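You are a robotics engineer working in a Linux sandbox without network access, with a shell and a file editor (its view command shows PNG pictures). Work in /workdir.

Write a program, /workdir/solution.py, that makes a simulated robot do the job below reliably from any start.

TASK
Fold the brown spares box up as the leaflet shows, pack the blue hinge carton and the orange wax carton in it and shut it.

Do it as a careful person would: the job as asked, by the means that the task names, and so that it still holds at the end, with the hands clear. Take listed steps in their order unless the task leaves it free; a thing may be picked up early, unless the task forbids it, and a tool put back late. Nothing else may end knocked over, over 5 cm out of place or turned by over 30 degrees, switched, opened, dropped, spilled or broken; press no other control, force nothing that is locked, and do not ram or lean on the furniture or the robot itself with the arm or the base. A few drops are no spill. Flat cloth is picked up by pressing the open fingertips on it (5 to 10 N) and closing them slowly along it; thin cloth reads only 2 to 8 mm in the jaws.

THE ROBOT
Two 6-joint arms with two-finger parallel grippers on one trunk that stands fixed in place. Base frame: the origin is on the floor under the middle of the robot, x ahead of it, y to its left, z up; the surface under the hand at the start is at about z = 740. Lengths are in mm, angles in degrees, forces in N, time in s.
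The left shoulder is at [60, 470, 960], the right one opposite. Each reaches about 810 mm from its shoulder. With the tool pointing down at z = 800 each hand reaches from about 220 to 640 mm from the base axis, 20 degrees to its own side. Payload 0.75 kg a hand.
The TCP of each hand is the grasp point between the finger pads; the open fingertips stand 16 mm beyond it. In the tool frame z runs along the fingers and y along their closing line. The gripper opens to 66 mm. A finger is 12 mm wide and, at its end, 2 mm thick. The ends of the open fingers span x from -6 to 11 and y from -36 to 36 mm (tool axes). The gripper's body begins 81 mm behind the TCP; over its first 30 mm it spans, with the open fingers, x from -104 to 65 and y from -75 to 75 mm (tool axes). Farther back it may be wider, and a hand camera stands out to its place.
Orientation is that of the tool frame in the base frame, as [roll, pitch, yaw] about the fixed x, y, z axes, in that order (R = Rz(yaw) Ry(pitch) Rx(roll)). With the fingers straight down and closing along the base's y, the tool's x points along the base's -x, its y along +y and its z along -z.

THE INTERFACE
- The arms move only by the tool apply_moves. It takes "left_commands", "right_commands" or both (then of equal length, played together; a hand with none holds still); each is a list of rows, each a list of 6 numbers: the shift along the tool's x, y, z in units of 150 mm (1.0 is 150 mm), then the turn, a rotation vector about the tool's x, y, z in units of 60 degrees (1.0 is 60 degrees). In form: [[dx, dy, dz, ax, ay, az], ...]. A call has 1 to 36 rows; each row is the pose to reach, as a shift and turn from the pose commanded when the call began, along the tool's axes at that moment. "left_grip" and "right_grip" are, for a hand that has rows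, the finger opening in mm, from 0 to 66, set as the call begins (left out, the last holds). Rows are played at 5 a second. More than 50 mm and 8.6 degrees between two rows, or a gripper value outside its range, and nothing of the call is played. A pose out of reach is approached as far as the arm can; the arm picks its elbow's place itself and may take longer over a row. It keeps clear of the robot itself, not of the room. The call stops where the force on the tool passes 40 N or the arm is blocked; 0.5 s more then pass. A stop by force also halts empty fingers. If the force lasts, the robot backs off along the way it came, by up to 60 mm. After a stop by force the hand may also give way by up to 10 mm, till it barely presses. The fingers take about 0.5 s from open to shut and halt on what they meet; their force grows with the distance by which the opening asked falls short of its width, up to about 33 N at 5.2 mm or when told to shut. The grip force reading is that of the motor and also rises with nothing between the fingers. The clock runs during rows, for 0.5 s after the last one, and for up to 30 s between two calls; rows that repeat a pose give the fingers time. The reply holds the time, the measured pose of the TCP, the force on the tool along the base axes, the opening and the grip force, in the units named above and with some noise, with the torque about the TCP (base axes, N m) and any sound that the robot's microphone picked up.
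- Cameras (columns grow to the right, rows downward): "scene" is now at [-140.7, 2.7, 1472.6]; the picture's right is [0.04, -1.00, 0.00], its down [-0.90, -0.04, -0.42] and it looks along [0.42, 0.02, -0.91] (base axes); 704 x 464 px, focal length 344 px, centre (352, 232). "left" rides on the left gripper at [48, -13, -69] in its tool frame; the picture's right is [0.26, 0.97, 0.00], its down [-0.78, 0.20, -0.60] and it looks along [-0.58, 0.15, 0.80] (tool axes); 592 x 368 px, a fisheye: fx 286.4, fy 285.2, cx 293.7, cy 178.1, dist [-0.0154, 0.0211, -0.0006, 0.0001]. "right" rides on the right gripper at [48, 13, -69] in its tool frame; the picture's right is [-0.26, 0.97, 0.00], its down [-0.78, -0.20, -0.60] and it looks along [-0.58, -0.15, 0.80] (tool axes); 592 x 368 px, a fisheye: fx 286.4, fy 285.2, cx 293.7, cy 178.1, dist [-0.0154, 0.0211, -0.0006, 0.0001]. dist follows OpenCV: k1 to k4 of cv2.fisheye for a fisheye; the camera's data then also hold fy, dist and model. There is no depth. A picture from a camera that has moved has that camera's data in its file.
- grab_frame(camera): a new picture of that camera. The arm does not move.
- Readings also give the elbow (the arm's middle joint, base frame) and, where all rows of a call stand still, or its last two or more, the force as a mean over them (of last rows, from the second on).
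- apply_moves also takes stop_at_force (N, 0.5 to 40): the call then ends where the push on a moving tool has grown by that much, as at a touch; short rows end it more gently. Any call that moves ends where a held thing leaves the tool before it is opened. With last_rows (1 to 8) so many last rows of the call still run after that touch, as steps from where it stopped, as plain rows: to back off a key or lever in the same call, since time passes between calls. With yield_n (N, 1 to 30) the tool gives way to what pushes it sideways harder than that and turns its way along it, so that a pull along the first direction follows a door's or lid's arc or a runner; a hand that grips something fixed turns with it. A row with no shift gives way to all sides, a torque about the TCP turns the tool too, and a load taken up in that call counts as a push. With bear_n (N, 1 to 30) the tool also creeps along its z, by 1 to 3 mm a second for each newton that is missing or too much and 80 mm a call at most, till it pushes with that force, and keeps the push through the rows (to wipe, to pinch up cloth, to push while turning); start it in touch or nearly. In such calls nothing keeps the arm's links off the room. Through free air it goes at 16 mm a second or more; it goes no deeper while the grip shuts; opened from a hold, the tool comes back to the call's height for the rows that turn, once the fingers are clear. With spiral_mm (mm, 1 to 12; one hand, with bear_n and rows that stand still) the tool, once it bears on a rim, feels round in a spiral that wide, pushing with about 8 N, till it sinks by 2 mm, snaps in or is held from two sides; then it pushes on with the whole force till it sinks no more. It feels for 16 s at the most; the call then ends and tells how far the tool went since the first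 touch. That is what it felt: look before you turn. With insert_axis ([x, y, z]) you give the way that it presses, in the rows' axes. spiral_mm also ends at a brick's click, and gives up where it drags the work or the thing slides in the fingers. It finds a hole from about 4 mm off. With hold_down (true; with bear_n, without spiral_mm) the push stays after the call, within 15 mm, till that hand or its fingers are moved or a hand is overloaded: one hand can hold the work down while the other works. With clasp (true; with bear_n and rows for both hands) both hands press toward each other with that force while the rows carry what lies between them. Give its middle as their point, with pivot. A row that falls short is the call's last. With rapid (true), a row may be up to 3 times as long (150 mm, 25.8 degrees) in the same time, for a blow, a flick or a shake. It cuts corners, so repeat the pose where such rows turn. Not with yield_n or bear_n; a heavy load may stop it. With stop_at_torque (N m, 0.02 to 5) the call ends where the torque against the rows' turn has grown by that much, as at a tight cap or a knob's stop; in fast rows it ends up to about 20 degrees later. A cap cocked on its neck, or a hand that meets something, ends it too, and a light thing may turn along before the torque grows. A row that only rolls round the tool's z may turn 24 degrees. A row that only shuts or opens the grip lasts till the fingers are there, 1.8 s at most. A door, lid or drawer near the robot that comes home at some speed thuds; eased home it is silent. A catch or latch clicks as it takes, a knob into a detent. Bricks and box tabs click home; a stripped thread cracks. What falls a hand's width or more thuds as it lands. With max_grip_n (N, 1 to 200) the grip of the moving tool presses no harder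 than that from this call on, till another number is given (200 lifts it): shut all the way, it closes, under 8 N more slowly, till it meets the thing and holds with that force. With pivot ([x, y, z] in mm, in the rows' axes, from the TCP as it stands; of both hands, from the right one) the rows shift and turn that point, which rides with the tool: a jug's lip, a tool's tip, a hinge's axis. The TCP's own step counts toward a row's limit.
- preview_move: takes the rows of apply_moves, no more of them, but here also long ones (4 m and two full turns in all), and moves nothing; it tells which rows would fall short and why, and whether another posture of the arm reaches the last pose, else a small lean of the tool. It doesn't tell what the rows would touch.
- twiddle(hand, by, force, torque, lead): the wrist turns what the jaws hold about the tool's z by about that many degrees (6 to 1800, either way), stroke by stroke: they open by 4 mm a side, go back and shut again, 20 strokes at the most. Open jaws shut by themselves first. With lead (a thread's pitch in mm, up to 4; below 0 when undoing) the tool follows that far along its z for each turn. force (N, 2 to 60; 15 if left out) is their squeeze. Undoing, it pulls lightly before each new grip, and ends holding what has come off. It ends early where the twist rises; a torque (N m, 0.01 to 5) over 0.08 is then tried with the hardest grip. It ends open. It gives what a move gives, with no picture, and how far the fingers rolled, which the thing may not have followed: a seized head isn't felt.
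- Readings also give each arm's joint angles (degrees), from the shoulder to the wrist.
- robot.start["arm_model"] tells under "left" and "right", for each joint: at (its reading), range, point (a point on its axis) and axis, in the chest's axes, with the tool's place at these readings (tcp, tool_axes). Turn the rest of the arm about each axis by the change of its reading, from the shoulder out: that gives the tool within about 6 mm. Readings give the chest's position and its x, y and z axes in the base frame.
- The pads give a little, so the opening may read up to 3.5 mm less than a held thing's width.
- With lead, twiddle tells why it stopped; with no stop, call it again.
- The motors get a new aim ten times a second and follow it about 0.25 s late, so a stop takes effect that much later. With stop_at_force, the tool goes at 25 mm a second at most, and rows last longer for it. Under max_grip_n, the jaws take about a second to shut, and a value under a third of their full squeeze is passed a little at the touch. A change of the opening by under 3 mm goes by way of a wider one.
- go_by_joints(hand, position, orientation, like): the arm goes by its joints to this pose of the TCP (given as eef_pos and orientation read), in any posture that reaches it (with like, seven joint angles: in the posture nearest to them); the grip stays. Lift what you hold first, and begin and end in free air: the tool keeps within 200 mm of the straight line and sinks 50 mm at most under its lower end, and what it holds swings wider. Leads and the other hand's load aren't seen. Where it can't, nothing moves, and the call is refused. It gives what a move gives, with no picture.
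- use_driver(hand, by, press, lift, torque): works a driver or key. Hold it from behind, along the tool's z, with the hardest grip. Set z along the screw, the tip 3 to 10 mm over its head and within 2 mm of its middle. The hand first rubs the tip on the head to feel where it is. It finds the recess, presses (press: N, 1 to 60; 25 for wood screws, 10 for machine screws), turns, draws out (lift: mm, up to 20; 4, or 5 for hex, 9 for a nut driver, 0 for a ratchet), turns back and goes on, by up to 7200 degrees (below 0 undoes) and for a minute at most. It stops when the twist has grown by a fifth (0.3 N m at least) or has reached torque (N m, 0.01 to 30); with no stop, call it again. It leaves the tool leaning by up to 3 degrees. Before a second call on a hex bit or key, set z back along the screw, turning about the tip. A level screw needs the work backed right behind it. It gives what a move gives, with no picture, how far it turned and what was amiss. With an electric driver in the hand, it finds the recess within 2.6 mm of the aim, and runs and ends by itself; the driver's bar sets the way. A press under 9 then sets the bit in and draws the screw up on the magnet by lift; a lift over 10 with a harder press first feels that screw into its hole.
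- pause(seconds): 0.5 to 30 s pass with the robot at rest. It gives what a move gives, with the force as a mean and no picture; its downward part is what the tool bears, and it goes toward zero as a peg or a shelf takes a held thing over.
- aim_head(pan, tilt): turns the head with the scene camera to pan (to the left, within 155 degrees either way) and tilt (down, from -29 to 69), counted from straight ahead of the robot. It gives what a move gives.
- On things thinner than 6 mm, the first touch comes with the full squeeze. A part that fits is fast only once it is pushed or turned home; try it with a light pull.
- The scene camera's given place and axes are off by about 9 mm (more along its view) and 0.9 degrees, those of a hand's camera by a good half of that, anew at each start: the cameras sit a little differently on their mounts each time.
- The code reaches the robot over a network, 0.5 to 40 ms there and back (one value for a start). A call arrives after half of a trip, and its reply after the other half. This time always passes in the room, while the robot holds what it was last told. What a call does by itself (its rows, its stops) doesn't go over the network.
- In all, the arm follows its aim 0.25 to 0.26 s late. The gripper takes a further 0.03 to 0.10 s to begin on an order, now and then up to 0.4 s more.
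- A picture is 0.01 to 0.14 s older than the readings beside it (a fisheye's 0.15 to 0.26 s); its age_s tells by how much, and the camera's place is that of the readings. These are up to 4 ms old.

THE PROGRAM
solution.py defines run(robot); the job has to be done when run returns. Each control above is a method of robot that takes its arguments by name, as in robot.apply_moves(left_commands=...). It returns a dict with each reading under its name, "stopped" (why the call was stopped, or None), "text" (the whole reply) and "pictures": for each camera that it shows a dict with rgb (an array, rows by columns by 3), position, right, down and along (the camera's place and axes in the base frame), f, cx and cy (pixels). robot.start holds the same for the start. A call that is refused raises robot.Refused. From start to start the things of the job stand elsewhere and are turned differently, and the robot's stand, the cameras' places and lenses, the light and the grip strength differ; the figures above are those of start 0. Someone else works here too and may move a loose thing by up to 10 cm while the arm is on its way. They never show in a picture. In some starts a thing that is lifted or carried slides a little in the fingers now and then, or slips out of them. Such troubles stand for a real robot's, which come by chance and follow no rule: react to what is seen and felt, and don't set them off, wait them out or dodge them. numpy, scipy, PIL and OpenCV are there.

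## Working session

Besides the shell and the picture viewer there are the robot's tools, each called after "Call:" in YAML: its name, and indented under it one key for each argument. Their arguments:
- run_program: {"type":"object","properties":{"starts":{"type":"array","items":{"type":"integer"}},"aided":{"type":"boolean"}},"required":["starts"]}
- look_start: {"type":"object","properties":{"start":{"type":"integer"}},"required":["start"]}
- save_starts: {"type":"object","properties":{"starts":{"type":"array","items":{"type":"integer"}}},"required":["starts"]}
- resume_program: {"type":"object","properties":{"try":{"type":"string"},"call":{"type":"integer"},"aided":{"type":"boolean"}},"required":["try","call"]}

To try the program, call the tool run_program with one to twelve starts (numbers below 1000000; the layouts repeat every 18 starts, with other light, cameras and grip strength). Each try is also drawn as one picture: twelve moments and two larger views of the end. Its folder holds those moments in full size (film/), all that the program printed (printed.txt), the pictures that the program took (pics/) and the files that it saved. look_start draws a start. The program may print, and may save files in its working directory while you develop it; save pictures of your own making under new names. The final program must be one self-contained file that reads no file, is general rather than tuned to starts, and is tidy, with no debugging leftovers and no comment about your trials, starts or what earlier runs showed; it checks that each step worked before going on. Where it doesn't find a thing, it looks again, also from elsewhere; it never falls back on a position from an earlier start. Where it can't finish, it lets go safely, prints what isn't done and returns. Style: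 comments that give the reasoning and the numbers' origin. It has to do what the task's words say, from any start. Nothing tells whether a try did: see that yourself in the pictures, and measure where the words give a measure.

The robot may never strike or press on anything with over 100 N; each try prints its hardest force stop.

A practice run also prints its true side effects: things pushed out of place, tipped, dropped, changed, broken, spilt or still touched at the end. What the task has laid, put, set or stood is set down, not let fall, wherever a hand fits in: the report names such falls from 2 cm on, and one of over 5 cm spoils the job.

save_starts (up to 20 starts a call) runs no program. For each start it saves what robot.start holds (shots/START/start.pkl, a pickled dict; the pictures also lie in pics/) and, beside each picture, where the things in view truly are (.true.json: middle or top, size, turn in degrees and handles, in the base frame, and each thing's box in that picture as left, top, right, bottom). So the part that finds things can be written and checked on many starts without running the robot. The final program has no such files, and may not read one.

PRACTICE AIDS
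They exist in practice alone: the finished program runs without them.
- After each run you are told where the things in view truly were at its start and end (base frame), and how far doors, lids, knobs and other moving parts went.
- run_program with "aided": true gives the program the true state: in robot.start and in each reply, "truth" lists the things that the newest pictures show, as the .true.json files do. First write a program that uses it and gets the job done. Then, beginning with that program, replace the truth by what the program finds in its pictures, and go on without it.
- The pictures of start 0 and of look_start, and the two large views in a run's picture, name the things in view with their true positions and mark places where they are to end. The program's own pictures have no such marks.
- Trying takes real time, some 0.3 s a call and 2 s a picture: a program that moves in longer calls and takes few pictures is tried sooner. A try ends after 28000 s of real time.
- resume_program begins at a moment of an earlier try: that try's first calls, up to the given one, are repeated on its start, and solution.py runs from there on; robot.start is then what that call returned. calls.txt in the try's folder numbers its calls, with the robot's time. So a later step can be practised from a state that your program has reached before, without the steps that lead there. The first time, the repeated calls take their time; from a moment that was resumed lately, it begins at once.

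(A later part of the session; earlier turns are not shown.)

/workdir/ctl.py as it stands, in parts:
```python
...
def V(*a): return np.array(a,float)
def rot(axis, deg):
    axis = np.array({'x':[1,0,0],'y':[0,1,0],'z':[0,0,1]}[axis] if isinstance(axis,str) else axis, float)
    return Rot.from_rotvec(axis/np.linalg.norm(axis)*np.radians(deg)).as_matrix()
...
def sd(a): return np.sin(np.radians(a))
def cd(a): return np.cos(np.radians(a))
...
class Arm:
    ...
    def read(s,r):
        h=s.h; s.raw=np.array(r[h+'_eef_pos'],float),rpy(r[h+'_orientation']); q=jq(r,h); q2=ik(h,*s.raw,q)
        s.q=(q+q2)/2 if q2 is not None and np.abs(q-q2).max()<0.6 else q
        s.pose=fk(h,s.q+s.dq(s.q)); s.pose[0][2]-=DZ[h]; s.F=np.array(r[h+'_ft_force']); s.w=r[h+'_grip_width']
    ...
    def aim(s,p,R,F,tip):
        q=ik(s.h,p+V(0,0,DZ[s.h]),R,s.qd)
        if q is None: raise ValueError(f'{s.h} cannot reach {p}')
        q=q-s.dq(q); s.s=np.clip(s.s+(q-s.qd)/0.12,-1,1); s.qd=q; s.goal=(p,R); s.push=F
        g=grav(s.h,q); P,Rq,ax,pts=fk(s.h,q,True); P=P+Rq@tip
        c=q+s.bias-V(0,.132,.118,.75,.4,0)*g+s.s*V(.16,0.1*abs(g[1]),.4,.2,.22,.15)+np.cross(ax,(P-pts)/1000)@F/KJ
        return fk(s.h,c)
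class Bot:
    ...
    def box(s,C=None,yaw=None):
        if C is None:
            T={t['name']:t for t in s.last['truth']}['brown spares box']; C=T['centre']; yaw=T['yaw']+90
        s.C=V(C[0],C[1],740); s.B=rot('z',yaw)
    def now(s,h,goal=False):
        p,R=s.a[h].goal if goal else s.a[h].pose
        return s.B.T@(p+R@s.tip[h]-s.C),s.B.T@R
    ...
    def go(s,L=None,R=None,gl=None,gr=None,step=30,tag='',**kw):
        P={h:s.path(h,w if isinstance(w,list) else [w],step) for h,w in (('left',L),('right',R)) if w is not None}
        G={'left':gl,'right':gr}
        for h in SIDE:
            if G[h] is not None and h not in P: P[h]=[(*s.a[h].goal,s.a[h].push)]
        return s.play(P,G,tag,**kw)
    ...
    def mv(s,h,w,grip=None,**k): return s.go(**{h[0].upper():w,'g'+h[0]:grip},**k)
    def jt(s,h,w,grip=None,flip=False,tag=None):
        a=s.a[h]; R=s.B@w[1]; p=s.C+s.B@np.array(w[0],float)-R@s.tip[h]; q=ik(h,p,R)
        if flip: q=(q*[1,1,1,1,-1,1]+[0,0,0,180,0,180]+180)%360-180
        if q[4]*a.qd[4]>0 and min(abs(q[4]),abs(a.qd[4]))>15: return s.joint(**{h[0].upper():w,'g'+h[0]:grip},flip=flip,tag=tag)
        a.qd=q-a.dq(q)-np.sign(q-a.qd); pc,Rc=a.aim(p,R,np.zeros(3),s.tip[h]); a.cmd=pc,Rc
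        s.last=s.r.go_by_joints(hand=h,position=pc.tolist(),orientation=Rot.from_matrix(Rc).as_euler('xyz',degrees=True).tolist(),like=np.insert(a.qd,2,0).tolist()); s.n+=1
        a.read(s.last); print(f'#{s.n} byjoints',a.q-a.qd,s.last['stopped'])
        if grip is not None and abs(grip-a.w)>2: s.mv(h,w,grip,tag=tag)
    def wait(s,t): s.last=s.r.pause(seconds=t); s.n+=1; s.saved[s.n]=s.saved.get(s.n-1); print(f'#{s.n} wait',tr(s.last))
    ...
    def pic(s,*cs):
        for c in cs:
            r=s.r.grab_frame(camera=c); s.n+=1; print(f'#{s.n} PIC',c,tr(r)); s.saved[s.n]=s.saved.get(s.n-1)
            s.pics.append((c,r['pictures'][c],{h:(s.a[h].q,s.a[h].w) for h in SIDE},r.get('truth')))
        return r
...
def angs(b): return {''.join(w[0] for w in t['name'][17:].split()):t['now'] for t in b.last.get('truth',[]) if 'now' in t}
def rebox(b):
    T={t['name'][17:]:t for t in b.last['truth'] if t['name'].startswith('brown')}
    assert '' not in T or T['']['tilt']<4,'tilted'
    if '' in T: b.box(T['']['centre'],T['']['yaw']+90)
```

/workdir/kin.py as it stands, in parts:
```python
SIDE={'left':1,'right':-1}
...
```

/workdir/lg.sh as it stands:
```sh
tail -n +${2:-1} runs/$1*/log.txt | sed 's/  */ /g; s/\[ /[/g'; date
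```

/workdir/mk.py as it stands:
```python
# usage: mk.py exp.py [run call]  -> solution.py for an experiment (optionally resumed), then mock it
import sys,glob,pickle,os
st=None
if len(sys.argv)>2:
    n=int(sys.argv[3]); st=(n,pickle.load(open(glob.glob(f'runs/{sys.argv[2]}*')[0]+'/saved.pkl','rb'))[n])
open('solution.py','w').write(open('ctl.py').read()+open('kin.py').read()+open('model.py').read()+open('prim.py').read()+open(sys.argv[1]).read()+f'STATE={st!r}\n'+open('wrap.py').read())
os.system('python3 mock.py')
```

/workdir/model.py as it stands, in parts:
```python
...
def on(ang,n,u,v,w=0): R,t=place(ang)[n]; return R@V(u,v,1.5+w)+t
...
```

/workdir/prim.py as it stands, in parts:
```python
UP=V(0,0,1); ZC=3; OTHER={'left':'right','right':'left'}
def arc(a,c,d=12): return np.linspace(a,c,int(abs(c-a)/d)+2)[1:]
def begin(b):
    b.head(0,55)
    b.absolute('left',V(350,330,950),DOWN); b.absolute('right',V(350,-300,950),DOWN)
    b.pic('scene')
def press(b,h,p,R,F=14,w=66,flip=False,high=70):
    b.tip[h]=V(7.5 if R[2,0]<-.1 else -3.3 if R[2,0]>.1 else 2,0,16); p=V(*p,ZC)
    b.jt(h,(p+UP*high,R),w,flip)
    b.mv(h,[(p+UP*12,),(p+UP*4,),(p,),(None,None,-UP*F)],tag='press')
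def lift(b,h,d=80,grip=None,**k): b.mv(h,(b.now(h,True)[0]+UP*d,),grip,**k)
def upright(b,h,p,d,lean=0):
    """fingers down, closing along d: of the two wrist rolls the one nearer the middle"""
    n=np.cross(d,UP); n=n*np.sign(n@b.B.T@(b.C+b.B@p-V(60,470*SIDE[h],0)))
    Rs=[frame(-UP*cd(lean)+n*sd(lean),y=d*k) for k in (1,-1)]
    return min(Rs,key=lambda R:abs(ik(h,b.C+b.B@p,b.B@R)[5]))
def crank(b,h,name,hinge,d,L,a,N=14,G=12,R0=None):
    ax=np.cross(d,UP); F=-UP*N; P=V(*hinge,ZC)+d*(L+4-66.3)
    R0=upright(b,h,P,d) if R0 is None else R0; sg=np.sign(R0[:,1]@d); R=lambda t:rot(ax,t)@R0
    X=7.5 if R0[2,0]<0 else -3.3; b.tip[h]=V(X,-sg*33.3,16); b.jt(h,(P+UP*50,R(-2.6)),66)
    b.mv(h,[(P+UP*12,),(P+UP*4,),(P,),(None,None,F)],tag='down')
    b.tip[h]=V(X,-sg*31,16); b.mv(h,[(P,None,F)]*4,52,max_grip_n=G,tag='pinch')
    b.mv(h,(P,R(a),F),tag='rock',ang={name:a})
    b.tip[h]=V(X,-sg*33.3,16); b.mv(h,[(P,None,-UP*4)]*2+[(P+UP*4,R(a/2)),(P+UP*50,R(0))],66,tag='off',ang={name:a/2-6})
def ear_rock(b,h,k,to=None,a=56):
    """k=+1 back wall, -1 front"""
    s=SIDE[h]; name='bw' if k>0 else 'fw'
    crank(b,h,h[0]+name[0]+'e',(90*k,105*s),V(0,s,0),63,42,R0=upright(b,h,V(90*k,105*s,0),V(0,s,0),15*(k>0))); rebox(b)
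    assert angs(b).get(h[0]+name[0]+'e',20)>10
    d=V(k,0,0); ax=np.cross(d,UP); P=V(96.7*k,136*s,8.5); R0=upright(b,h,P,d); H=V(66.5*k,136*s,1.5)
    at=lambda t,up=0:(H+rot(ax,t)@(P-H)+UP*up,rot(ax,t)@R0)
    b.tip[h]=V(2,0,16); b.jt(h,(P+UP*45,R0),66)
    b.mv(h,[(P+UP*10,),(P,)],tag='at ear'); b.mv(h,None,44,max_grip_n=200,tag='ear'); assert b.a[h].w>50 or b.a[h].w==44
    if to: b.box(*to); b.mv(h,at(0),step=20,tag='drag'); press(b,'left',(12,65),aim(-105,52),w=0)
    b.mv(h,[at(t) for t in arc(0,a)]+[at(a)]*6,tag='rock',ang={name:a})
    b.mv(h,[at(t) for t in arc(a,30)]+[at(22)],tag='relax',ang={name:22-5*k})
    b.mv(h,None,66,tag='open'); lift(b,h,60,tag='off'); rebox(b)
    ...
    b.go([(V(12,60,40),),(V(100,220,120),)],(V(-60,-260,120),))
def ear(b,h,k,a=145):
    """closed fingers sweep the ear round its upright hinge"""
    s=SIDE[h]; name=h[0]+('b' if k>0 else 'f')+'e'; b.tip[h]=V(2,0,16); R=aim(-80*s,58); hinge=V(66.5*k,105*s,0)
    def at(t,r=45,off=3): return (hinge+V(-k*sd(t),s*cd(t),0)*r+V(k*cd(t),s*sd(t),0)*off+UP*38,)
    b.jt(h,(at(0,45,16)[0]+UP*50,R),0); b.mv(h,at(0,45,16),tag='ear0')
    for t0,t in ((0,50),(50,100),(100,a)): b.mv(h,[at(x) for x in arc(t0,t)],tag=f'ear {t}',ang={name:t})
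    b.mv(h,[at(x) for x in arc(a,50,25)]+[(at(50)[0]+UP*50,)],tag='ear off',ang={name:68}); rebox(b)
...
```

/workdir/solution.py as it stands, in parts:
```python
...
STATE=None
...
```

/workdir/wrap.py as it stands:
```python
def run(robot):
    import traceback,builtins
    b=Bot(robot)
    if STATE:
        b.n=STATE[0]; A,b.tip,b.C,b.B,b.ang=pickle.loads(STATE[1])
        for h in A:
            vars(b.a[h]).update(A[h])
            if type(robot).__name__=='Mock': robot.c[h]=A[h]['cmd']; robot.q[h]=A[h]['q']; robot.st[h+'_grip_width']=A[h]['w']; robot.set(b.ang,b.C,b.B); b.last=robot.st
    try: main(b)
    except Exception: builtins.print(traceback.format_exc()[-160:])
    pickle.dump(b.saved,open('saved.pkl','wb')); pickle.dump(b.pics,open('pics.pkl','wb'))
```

View /workdir/v/a.png

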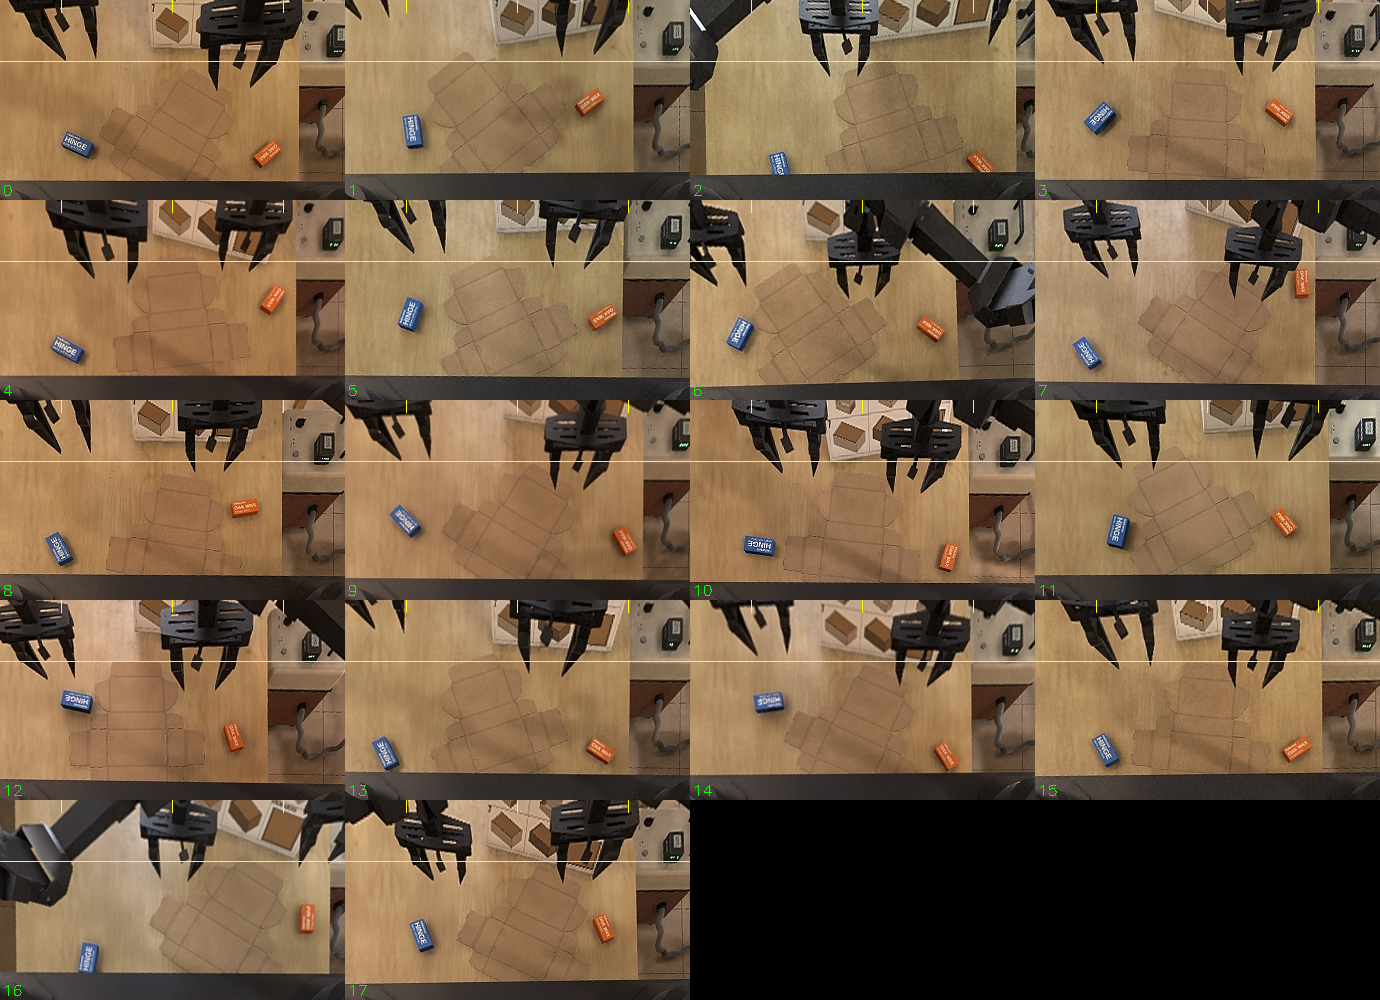

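```bash
cd /workdir
python3 - <<'E'
s=open('prim.py').read()
i=s.index('def ear_rock'); j=s.index('def ear(')
s=s[:i]+'''def carry(b,h,name,to,yaw):
    T={t['name']:t for t in b.last['truth']}[name]; keep=b.C,b.B; b.box((0,0),0); b.tip[h]=V(2,0,16)
    across=lambda y:V(-sd(y),cd(y),0); p=V(*T['centre'][:2],4); q=V(*to,4.5)
    b.jt(h,(p+UP*60,upright(b,h,p,across(T['yaw']))),66); b.mv(h,(p,),tag=None); b.mv(h,None,30,max_grip_n=20,tag='carton')
    lift(b,h,45,tag=None); b.jt(h,(q+UP*45,upright(b,h,q,across(yaw)))); b.mv(h,(q,),tag=None); b.mv(h,None,66,tag=None); lift(b,h,100,tag=None); b.C,b.B=keep
def ear_rock(b,h,k,to=None,a=56):
    """k=+1 back wall, -1 front"""
    s=SIDE[h]; name='bw' if k>0 else 'fw'
    crank(b,h,h[0]+name[0]+'e',(88*k,105*s),V(0,s,0),63,30,R0=upright(b,h,V(90*k,105*s,0),V(0,s,0),15*(k>0))); rebox(b)
    assert angs(b).get(h[0]+name[0]+'e',20)>6
    d=V(k,0,0); ax=np.cross(d,UP); P=V(96.7*k,136*s,4.5); R0=upright(b,h,P,d); H=V(66.5*k,136*s,1.5)
    at=lambda t,up=0:(H+rot(ax,t)@(P-H)+UP*up,rot(ax,t)@R0)
    b.tip[h]=V(2,0,16); b.jt(h,(P+UP*45,R0),66)
    b.mv(h,[(P+UP*10,),(P,)],tag='at ear'); b.mv(h,None,44,max_grip_n=200,tag='ear'); assert b.a[h].w>50 or b.a[h].w==44
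    if to:
        b.mv(h,[at(t) for t in arc(0,26)],tag='rock',ang={name:26}); b.box(*to); b.mv(h,at(26),step=20,tag='drag'); press(b,'left',(12,65),aim(-105,52),w=0,F=17)
    b.mv(h,[at(t) for t in arc(26 if to else 0,a)]+[at(a)]*6,tag='rock',ang={name:a})
    b.mv(h,[at(t) for t in arc(a,22)],tag='relax',ang={name:21})
    b.mv(h,None,66,tag=None); lift(b,h,60,tag='off'); rebox(b)
def front(b):
    h='right'; R=aim(90,62); v=-50; t=angs(b)['fw']; b.tip[h]=V(2,33.3,16)
    def at(t,F=1):
        n=V(sd(t),0,cd(t))
        if t<=90: return (V(-66.5-62.5*cd(t)-1.5,v,np.interp(t,[22,55,90],[6,36,42])),None,V(4,0,2*cd(t))*F)
        r=np.interp(t,[90,130],[41,54]); return (V(-66.5-r*cd(t),v,1.5+r*sd(t))-1.5*n,None,n*5*F)
    b.jt(h,(V(-128,v,70),R),66); b.mv(h,(V(-128,v,6),),tag='hook')
    for a in (50,90,110,130,160):
        b.mv(h,[at(x) for x in arc(t,a)],tag=f'fw {a}',ang={'fw':a,'rfe':0}); t=a
    b.wait(3)
    b.mv(h,[at(x,0) for x in arc(t,90,20)]+[(V(-100,v,40),),(V(-100,v-30,90),)],tag='free',ang={'fw':90}); rebox(b)
def back(b,top=149):
    h='right'; b.tip[h]=V(2,0,16)
    def at(t,v=120,F=0):
        e=np.interp(t,[22,150],[20,-16]); al=np.interp(t,[22,90,150],[22,-10,-20])
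        return (on({'bw':t,'rlw':e},'rlw',208,-v),rot('y',90-t)@rot('z',-e)@rot('x',al)@aim(90,0,180),F*(V(-sd(t),0,0)*2-UP*np.interp(t,[22,90],[0,3])))
    b.go((V(12,75,60),),(V(60,-250,130),),tag=None); press(b,'left',(15,200),aim(-100,50),w=0,F=17,high=50)
    R=rot('y',85)@rot('z',-24)@rot('x',22)@aim(90,0,180); t=22
    b.jt(h,(V(185,-200,90),R),66); b.mv(h,[(V(185,-185,48),),(V(200,-122,48),)],tag='fork'); b.mv(h,at(t),tag=None); b.mv(h,None,0,max_grip_n=15,tag='clamp',ang={'rlw':18,'bw':t})
    for a in (56,90,110,130,top):
        b.mv(h,[at(x,F=1) for x in arc(t,a)],tag=f'bw {a}',ang={'bw':a,'rlw':np.interp(a,[22,150],[20,-16]),'rbe':0}); t=a
    b.pic('scene'); b.wait(6)
    b.mv(h,[at(x,F=(x-85)/65) for x in arc(t,85)],tag='85',ang={'bw':85,'rlw':0})
    b.mv(h,None,66); b.mv(h,at(85,200),tag='free'); rebox(b)
'''+s[j:]
open('prim.py','w').write(s)
E
cat > e6.py <<'E'
def main(b):
    begin(b); rebox(b)
    carry(b,'left','blue hinge carton',(400,450),0); carry(b,'right','orange wax carton',(520,-290),90)
    ear_rock(b,'right',1,((348,20),14))
    ear_rock(b,'right',-1)
    front(b); back(b); b.pic('scene')
E
Q=1 python3 mk.py e6.py | cut -c1-150 | grep -v 'f[+-]-r[fb]e' | tail -28; grep -o '"name": "blue[^}]*' shots/3/pics/000_scene.true.json | head -c 300
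```

```text
#43 None | r[55, 25, 107, 5, 48, -47]
#44 at ear | r[55, 31, 108, 5, 41, -47]
#48 None | r[48, 40, 90, 18, 68, -61]
#49 off | r[48, 34, 89, 18, 76, -59]
#50 None | r[53, 24, 109, 44, 34, -80]
#51 hook | r[53, 33, 110, 56, 27, -93]
#52 fw 50 | r[51, 31, 106, 48, 32, -86]
#53 fw 90 | r[48, 34, 97, 43, 37, -83]
#54 fw 110 | r[47, 36, 94, 41, 40, -81]
#55 fw 130 | r[45, 38, 89, 40, 42, -81]
#56 fw 160 | r[44, 43, 85, 41, 42, -82] | HANDS 32 d405 d405
#58 free | r[47, 22, 108, 42, 39, -82]
#59 None | l[42, 26, 114, 63, 32, -107] | r[20, 28, 89, 36, 63, -97]
#60 None | l[27, 16, 137, 81, 35, -137]
#61 press | l[27, 27, 136, 96, 35, -155]
#63 None | r[15, 50, 81, 97, 55, 129]
#64 fork | r[24, 60, 71, 102, 49, 130] | r.rail-table 4
#65 None | r[24, 61, 75, 119, 56, 102] | r.rail-table -5 | r.d405-rwt 5 | r.d405-riw 2 | r.d405-table 5
#66 clamp | r[24, 61, 75, 119, 56, 102] | r.f+-rlw -1@15 | r.rail-table -5 | r.d405-rwt 5 | r.d405-riw 2 | r.d405-table 5
#67 bw 56 | r[21, 57, 77, 109, 74, 78]
#68 bw 90 | r[22, 45, 91, 94, 76, 47]
#69 bw 110 | r[23, 38, 102, 93, 72, 21]
#70 bw 130 | r[25, 33, 115, 97, 65, -7]
#71 bw 149 | r[29, 32, 126, 110, 58, -39]
#74 85 | r[21, 47, 88, 96, 77, 52] | r.f+-rlw -1@15
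#75  | r[21, 47, 88, 96, 77, 52]
#76 free | r[12, 46, 90, 89, 84, 50]
mock ok 77 calls 3 pics 116 s
"name": "blue hinge carton", "centre": [433.0, 365.0, 749.0], "size": [100.0, 52.0, 19.0], "yaw": 136.0, "tilt": 0, "foot_top_z": [740.0, 759.0], "box": [227, 158, 272, 192]
```

```bash
cd /workdir && sed -i "s/aim(90,0,180); t=22/aim(90,0,180); t=32/; s/(V(185,-185,48),),(V(200,-122,48),)/(V(185,-185,56),),(V(196,-120,56),)/" prim.py && python3 mk.py e6.py | cut -c1-150 | grep -v 'f[+-]-r[fb]e' | tail
```

```text
#23 down | r[50, 37, 97, -14, 36, 70] | r.f--table -0
#39 down | r[53, 31, 109, 8, 38, 38] | r.f--table -0
#56 fw 160 | r[44, 43, 85, 41, 42, -82] | HANDS 32 d405 d405
#65 None | r[23, 61, 75, 117, 63, 96] | r.f+-rlw -1@35 | r.d405-riw 2 | r.d405-table 5
#66 clamp | r[23, 61, 75, 117, 63, 96] | r.d405-riw 2 | r.d405-table 5
#74 85 | r[21, 47, 88, 96, 77, 52] | r.f+-rlw -1@15
mock ok 77 calls 3 pics 117 s
```

Call:
run_program:
  starts: [3]
  aided: true

```text
start 3: the program ran to its end; ended at 61 s after 37 calls; force stops 1, the hardest at 40 N; side effects: spares box is still touched; spares box right back ear is still touched; spares box right side is still touched; picture: runs/029_start3/film.png
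truly, at the start (base frame, mm): brown spares box middle [304.0, 30.0, 741.0], turned -93.0 degrees; blue hinge carton middle [433.0, 365.0, 749.0], turned 136.0 degrees; brown spares box inside top [308.0, 30.0, 743.0], turned -93.0 degrees; orange wax carton middle [458.0, -264.0, 749.0], turned 51.0 degrees; brown spares box left wall top middle [314.0, 205.0, 741.0], turned to 0.0 degrees (shut 90.0, open 0.0); brown spares box left outer wall middle [312.0, 170.0, 741.0], turned to 0.0 degrees (shut 90.0, open 0.0); brown spares box left back ear middle [408.0, 159.0, 741.0], turned to 0.0 degrees (shut 90.0, open 0.0); brown spares box left inner wall middle [316.0, 239.0, 741.0], turned to 0.0 degrees (shut 90.0, open 0.0); brown spares box right outer wall middle [296.0, -110.0, 741.0], turned to 0.0 degrees (shut 90.0, open 0.0); brown spares box right back ear middle [392.0, -110.0, 741.0], turned to 0.0 degrees (shut 90.0, open 0.0); brown spares box right wall top middle [294.0, -144.0, 741.0], turned to 0.0 degrees (shut 90.0, open 0.0); brown spares box right inner wall middle [292.0, -179.0, 741.0], turned to 0.0 degrees (shut 90.0, open 0.0); brown spares box right front ear middle [199.0, -99.0, 741.0], turned to -0.0 degrees (shut 90.0, open 0.0); brown spares box left front ear middle [215.0, 170.0, 741.0], turned to -0.0 degrees (shut 90.0, open 0.0); brown spares box left lid wing middle [507.0, 139.0, 741.0], turned to 0.0 degrees (shut 90.0, open 0.0); brown spares box back wall middle [402.0, 24.0, 741.0], turned to -0.0 degrees (shut 90.0, open 0.0)
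truly, at the end (base frame, mm): brown spares box middle [342.0, 14.0, 748.0], turned -79.0 degrees; blue hinge carton middle [397.0, 451.0, 749.0], turned -180.0 degrees; brown spares box inside top [346.0, 15.0, 750.0], turned -79.0 degrees; orange wax carton middle [517.0, -289.0, 749.0], turned 90.0 degrees; brown spares box right back ear middle [460.0, -99.0, 769.0], turned to 9.3 degrees (shut 90.0, open 0.0); brown spares box left outer wall middle [316.0, 152.0, 741.0], turned to 3.6 degrees (shut 90.0, open 0.0); brown spares box right lid wing middle [553.0, -66.0, 786.0], turned to 0.1 degrees (shut 90.0, open 0.0); brown spares box right outer wall middle [368.0, -123.0, 758.0], turned to 2.4 degrees (shut 90.0, open 0.0); brown spares box back wall middle [438.0, 33.0, 756.0], turned to 13.6 degrees (shut 90.0, open 0.0); brown spares box left back ear middle [411.0, 165.0, 748.0], turned to 2.6 degrees (shut 90.0, open 0.0); brown spares box right wall top middle [375.0, -157.0, 762.0], turned to 0.4 degrees (shut 90.0, open 0.0); brown spares box left wall top middle [309.0, 186.0, 742.0], turned to 0.0 degrees (shut 90.0, open 0.0); brown spares box right inner wall middle [381.0, -190.0, 766.0], turned to 0.3 degrees (shut 90.0, open 0.0); brown spares box front wall middle [246.0, -4.0, 749.0], turned to 1.3 degrees (shut 90.0, open 0.0); brown spares box left front ear middle [222.0, 128.0, 742.0], turned to 3.3 degrees (shut 90.0, open 0.0); brown spares box left inner wall middle [303.0, 220.0, 742.0], turned to 0.0 degrees (shut 90.0, open 0.0)
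truly, parts that move: brown spares box left wall top turns from 90 (shut) to 0 (open) degrees: 0 at the start, 0 to 0 on the way, 0 at the end; brown spares box left outer wall turns from 90 (shut) to 0 (open) degrees: 0 at the start, 0 to 3.6 on the way, 3.6 at the end; brown spares box left back ear turns from 90 (shut) to 0 (open) degrees: 0 at the start, 0 to 2.6 on the way, 2.6 at the end; brown spares box left inner wall turns from 90 (shut) to 0 (open) degrees: 0 at the start, 0 to 0 on the way, 0 at the end; brown spares box right outer wall turns from 90 (shut) to 0 (open) degrees: 0 at the start, -1 to 2.4 on the way, 2.4 at the end; brown spares box right back ear turns from 90 (shut) to 0 (open) degrees: 0 at the start, 0 to 33 on the way, 9.3 at the end; brown spares box right wall top turns from 90 (shut) to 0 (open) degrees: 0 at the start, 0 to 0.4 on the way, 0.4 at the end; brown spares box right inner wall turns from 90 (shut) to 0 (open) degrees: 0 at the start, 0 to 0.3 on the way, 0.3 at the end
^^
  File "solution.py", line 142, in rebox
    assert '' not in T or T['']['tilt']<4,'tilted'
           ^^^^^^^^^^^^^^^^^^^^^^^^^^^^^^
AssertionError: tilted
```

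```bash
cd /workdir && sh lg.sh 029 4 | sed 's/ [LR] \[[^]]*\]//; s/ F\[[^]]*\]//'
```

```text
#7 carton e[-1. 0.6 -3.5] w51.6 box 304,30,741 y-3 t0 
#15 carton e[-1.3 -1.3 -2.8] w44.2 box 304,30,741 y-3 t0 
#23 down e[-2.3 0.7 0.3] w66.0 box 304,30,742 y-3 t0 
#24 pinch e[-2.5 0. 0.1] w62.4 box 304,30,742 y-3 t0 
#25 rock e[-2. -0.1 0.4] w60.2 box 304,30,742 y-3 t0 rbe=33 
#26 off e[-0.1 0.1 1. ] w66.0 box 304,30,741 y-3 t0 rbe=10 
#28 at ear e[0. 1.5 -0.6] w66.0 box 304,30,741 y-3 t0 rbe=10 
#29 ear e[0.1 1.6 -1.4] w54.7 box 304,30,742 y-3 t0 rbe=10 
#30 rock e[0.2 0.8 1. ] w54.5 box 304,30,744 y-4 t2 bw=23 fw=2 rbe=4 
#31 drag e[-1.1 1.5 1.5] w54.5 box 345,20,744 y13 t2 bw=23 rbe=4 
#33 press e[0.8 -1.5 0.5] w0.0 box 345,20,742 y13 t0 bw=24 rbe=5 
#34 rock e[-1.9 1.2 -2.1] w54.5 box 345,19,741 y13 t0 bw=54 rbe=4 
#35 relax e[-0.8 0.5 -2.3] w54.7 box 346,18,741 y14 t0 bw=21 rbe=6 
STOP stopped in row 2 (right hand): the force on the tool passed its limit at 40 N (t
#37 off e[0. 0. 0.] w66.0 box 342,14,748 y11 t4 bw=14 lbe=3 lfe=3 low=4 rbe=9 row=2 
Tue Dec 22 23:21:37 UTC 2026
```

```bash
cd /workdir && python3 - <<'E'
s=open('prim.py').read()
i=s.index('def ear_rock'); j=s.index('def front(')
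s=s[:i]+'''def ear_rock(b,h,k,to=None,a=56):
    """k=+1 back wall, -1 front"""
    s=SIDE[h]; name='bw' if k>0 else 'fw'
    crank(b,h,h[0]+name[0]+'e',(88*k,105*s),V(0,s,0),63,30,R0=upright(b,h,V(90*k,105*s,0),V(0,s,0),15 if k>0 else -8)); rebox(b)
    assert angs(b).get(h[0]+name[0]+'e',20)>6
    d=V(k,0,0); ax=np.cross(d,UP); P=V(96.7*k,136*s,5.3); R0=upright(b,h,P,d); H=V(66.5*k,136*s,1.5)
    at=lambda t:(H+rot(ax,t)@(P-H+V(0,-2*s,7)),rot(ax,t)@rot('x',6*s)@R0)
    b.tip[h]=V(2,0,16); b.jt(h,(P+UP*45,R0),66)
    b.mv(h,[(P+UP*10,),(P,)],tag='at ear'); b.mv(h,None,44,max_grip_n=200,tag='ear'); assert b.a[h].w>50 or b.a[h].w==44
    b.box(*to); b.mv(h,(P+UP*2,R0),step=20,tag='drag'); press(b,'left',(12,65),aim(-105,52),w=0,F=17)
    b.mv(h,[at(0)]+[at(t) for t in arc(0,a)]+[at(a)]*6,tag='rock',ang={name:a})
    b.mv(h,[at(t) for t in arc(a,22)],tag='relax',ang={name:21})
    b.mv(h,None,66,tag=None); p,R=b.now(h,True); b.mv(h,[(p-R[:,2]*10,),(p-R[:,2]*60,)],tag='off'); rebox(b)
'''+s[j:]
open('prim.py','w').write(s)
E
cat > e6.py <<'E'
def main(b):
    if not STATE:
        begin(b); rebox(b)
        carry(b,'left','blue hinge carton',(400,450),0); carry(b,'right','orange wax carton',(520,-290),90)
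    rebox(b)
    ear_rock(b,'right',1,((315,25),20)); lift(b,'left',40,tag=None)
    ear_rock(b,'right',-1,((348,20),14))
    front(b); back(b); b.pic('scene')
E
python3 mk.py e6.py 029 20 | cut -c1-150 | grep -v 'f[+-]-r[fb]e' | tail; grep -n . runs/029*/calls.txt | sed -n 19,23p
```

```text
#39 down | r[52, 33, 105, 14, 47, 28] | r.f--table -0
#41 rock | r[64, 45, 82, -10, 80, 54] | HANDS 30 d405 wrist
#44 at ear | r[57, 30, 110, 5, 40, -51] | r.rail-chest 14
MOCK call 29 right limit [ 43.  70.  40.  28. 121. -60.]
#52 off | r[49, 40, 76, 13, 85, -56] | HANDS 35 d405 d405
#59 fw 160 | r[44, 43, 85, 41, 42, -82] | HANDS 32 d405 d405
#68 None | r[23, 61, 75, 117, 63, 96] | r.f+-rlw -1@35 | r.d405-riw 2 | r.d405-table 5
#69 clamp | r[23, 61, 75, 117, 63, 96] | r.d405-riw 2 | r.d405-table 5
#77 85 | r[21, 47, 88, 96, 77, 52] | r.f+-rlw -1@15
mock ok 60 calls 2 pics 101 s
19:19 25.1 s apply_moves
20:20 26.4 s apply_moves
21:21 30.9 s apply_moves
22:22 32.1 s apply_moves
23:23 33.6 s apply_moves
```

```bash
cd /workdir && sed -i "s/((348,20),14))/((348,20),14),50)/; s/lift(b,'left',40,tag=None)/b.mv('left',(V(30,110,50),),tag=None)/" e6.py && python3 mk.py e6.py 029 20 | cut -c1-150 | grep -v 'f[+-]-r[fb]e' | head -4
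```

```text
#23 down | r[93, 23, 127, -25, 31, -58] | r.f+-table -0
#33 rock | r[60, 41, 106, -100, 40, 48] | l.rail-llw 2
#34 relax | r[51, 44, 81, -21, 42, -38] | HANDS 31 d405 d405
#35 None | r[51, 44, 81, -21, 42, -38] | HANDS 31 d405 d405
```

Call:
resume_program:
  try: "029_start3"
  call: 20
  aided: true

```text
start 3: the program ran to its end; ended at 71 s after 22 calls; force stops 0; side effects: none; picture: runs/030_start3/film.png
truly, at the start (base frame, mm): brown spares box middle [304.0, 30.0, 741.0], turned -93.0 degrees; blue hinge carton middle [433.0, 365.0, 749.0], turned 136.0 degrees; brown spares box inside top [308.0, 30.0, 743.0], turned -93.0 degrees; orange wax carton middle [458.0, -264.0, 749.0], turned 51.0 degrees; brown spares box left wall top middle [314.0, 205.0, 741.0], turned to 0.0 degrees (shut 90.0, open 0.0); brown spares box left outer wall middle [312.0, 170.0, 741.0], turned to 0.0 degrees (shut 90.0, open 0.0); brown spares box left back ear middle [408.0, 159.0, 741.0], turned to 0.0 degrees (shut 90.0, open 0.0); brown spares box left inner wall middle [316.0, 239.0, 741.0], turned to 0.0 degrees (shut 90.0, open 0.0); brown spares box right outer wall middle [296.0, -110.0, 741.0], turned to 0.0 degrees (shut 90.0, open 0.0); brown spares box right back ear middle [392.0, -110.0, 741.0], turned to 0.0 degrees (shut 90.0, open 0.0); brown spares box right wall top middle [294.0, -144.0, 741.0], turned to 0.0 degrees (shut 90.0, open 0.0); brown spares box right inner wall middle [292.0, -179.0, 741.0], turned to 0.0 degrees (shut 90.0, open 0.0); brown spares box right front ear middle [199.0, -99.0, 741.0], turned to -0.0 degrees (shut 90.0, open 0.0); brown spares box left front ear middle [215.0, 170.0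, 741.0], turned to -0.0 degrees (shut 90.0, open 0.0); brown spares box left lid wing middle [507.0, 139.0, 741.0], turned to 0.0 degrees (shut 90.0, open 0.0); brown spares box back wall middle [402.0, 24.0, 741.0], turned to -0.0 degrees (shut 90.0, open 0.0)
truly, at the end (base frame, mm): brown spares box middle [311.0, 33.0, 742.0], turned -72.0 degrees; blue hinge carton middle [397.0, 451.0, 749.0], turned -180.0 degrees; brown spares box inside top [315.0, 35.0, 743.0], turned -72.0 degrees; orange wax carton middle [517.0, -289.0, 749.0], turned 90.0 degrees; brown spares box right front ear middle [262.0, -125.0, 742.0], turned to -0.0 degrees (shut 90.0, open 0.0); brown spares box left outer wall middle [267.0, 166.0, 742.0], turned to -0.0 degrees (shut 90.0, open 0.0); brown spares box left back ear middle [359.0, 191.0, 752.0], turned to 0.2 degrees (shut 90.0, open 0.0); brown spares box left wall top middle [256.0, 199.0, 742.0], turned to 0.0 degrees (shut 90.0, open 0.0); brown spares box right outer wall middle [355.0, -100.0, 742.0], turned to 0.1 degrees (shut 90.0, open 0.0); brown spares box right wall top middle [366.0, -133.0, 742.0], turned to -0.0 degrees (shut 90.0, open 0.0); brown spares box right inner wall middle [377.0, -165.0, 742.0], turned to -0.0 degrees (shut 90.0, open 0.0); brown spares box left inner wall middle [245.0, 232.0, 742.0], turned to 0.0 degrees (shut 90.0, open 0.0); brown spares box back wall middle [403.0, 64.0, 752.0], turned to 19.9 degrees (shut 90.0, open 0.0); brown spares box left front ear middle [177.0, 131.0, 742.0], turned to 0.4 degrees (shut 90.0, open 0.0); brown spares box left lid wing middle [452.0, 207.0, 785.0], turned to 0.3 degrees (shut 90.0, open 0.0); brown spares box front wall middle [219.0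, 3.0, 742.0], turned to 0.0 degrees (shut 90.0, open 0.0)
truly, parts that move: brown spares box left wall top turns from 90 (shut) to 0 (open) degrees: 0 at the start, 0 to 0 on the way, 0 at the end; brown spares box left outer wall turns from 90 (shut) to 0 (open) degrees: 0 at the start, 0 to 0.6 on the way, -0 at the end; brown spares box left back ear turns from 90 (shut) to 0 (open) degrees: 0 at the start, 0 to 0.2 on the way, 0.2 at the end; brown spares box left inner wall turns from 90 (shut) to 0 (open) degrees: 0 at the start, 0 to 0 on the way, 0 at the end; brown spares box right outer wall turns from 90 (shut) to 0 (open) degrees: 0 at the start, 0 to 0.1 on the way, 0.1 at the end; brown spares box right back ear turns from 90 (shut) to 0 (open) degrees: 0 at the start, 0 to 33.1 on the way, 12.3 at the end; brown spares box right wall top turns from 90 (shut) to 0 (open) degrees: 0 at the start, 0 to 0 on the way, -0 at the end; brown spares box right inner wall turns from 90 (shut) to 0 (open) degrees: 0 at the start, 0 to 0 on the way, -0 at the end
^^^^^^^^
  File "solution.py", line 272, in ear_rock
    assert angs(b).get(h[0]+name[0]+'e',20)>6
           ^^^^^^^^^^^^^^^^^^^^^^^^^^^^^^^^^^
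AssertionError
```

```bash
cd /workdir && sh lg.sh 030 6 | sed 's/ [LR] \[[^]]*\]//; s/ F\[[^]]*\]//'
```

```text
#29 ear e[0.5 1.3 -1.8] w54.7 box 304,30,742 y-3 t0 rbe=10 
#30 drag e[-2. 0.9 -2.3] w54.7 box 314,25,742 y19 t0 rbe=10 
#32 press e[-0.9 -1.4 0.9] w0.0 box 315,25,741 y19 t0 rbe=12 
#33 rock e[-1.4 -0.8 -2.9] w54.7 box 313,23,741 y18 t0 bw=56 rbe=15 
#34 relax e[-0.9 -1.9 -4.3] w54.7 box 314,24,742 y19 t0 bw=21 rbe=15 
#36 off e[-1.3 1.7 -2.2] w66.0 box 314,24,741 y19 t0 bw=21 rbe=12 
#39 down e[0.1 -1.2 -0.4] w65.8 box 311,33,742 y18 t0 bw=20 
#40 pinch e[-0.1 1.5 -0.5] w54.0 box 311,32,742 y18 t0 bw=20 
#41 rock e[-0.4 2. -2.8] w51.4 box 311,32,742 y18 t0 bw=20 
#42 off e[0.7 -2.1 -1.4] w66.0 box 311,33,742 y18 t0 bw=20 
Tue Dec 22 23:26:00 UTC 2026
```

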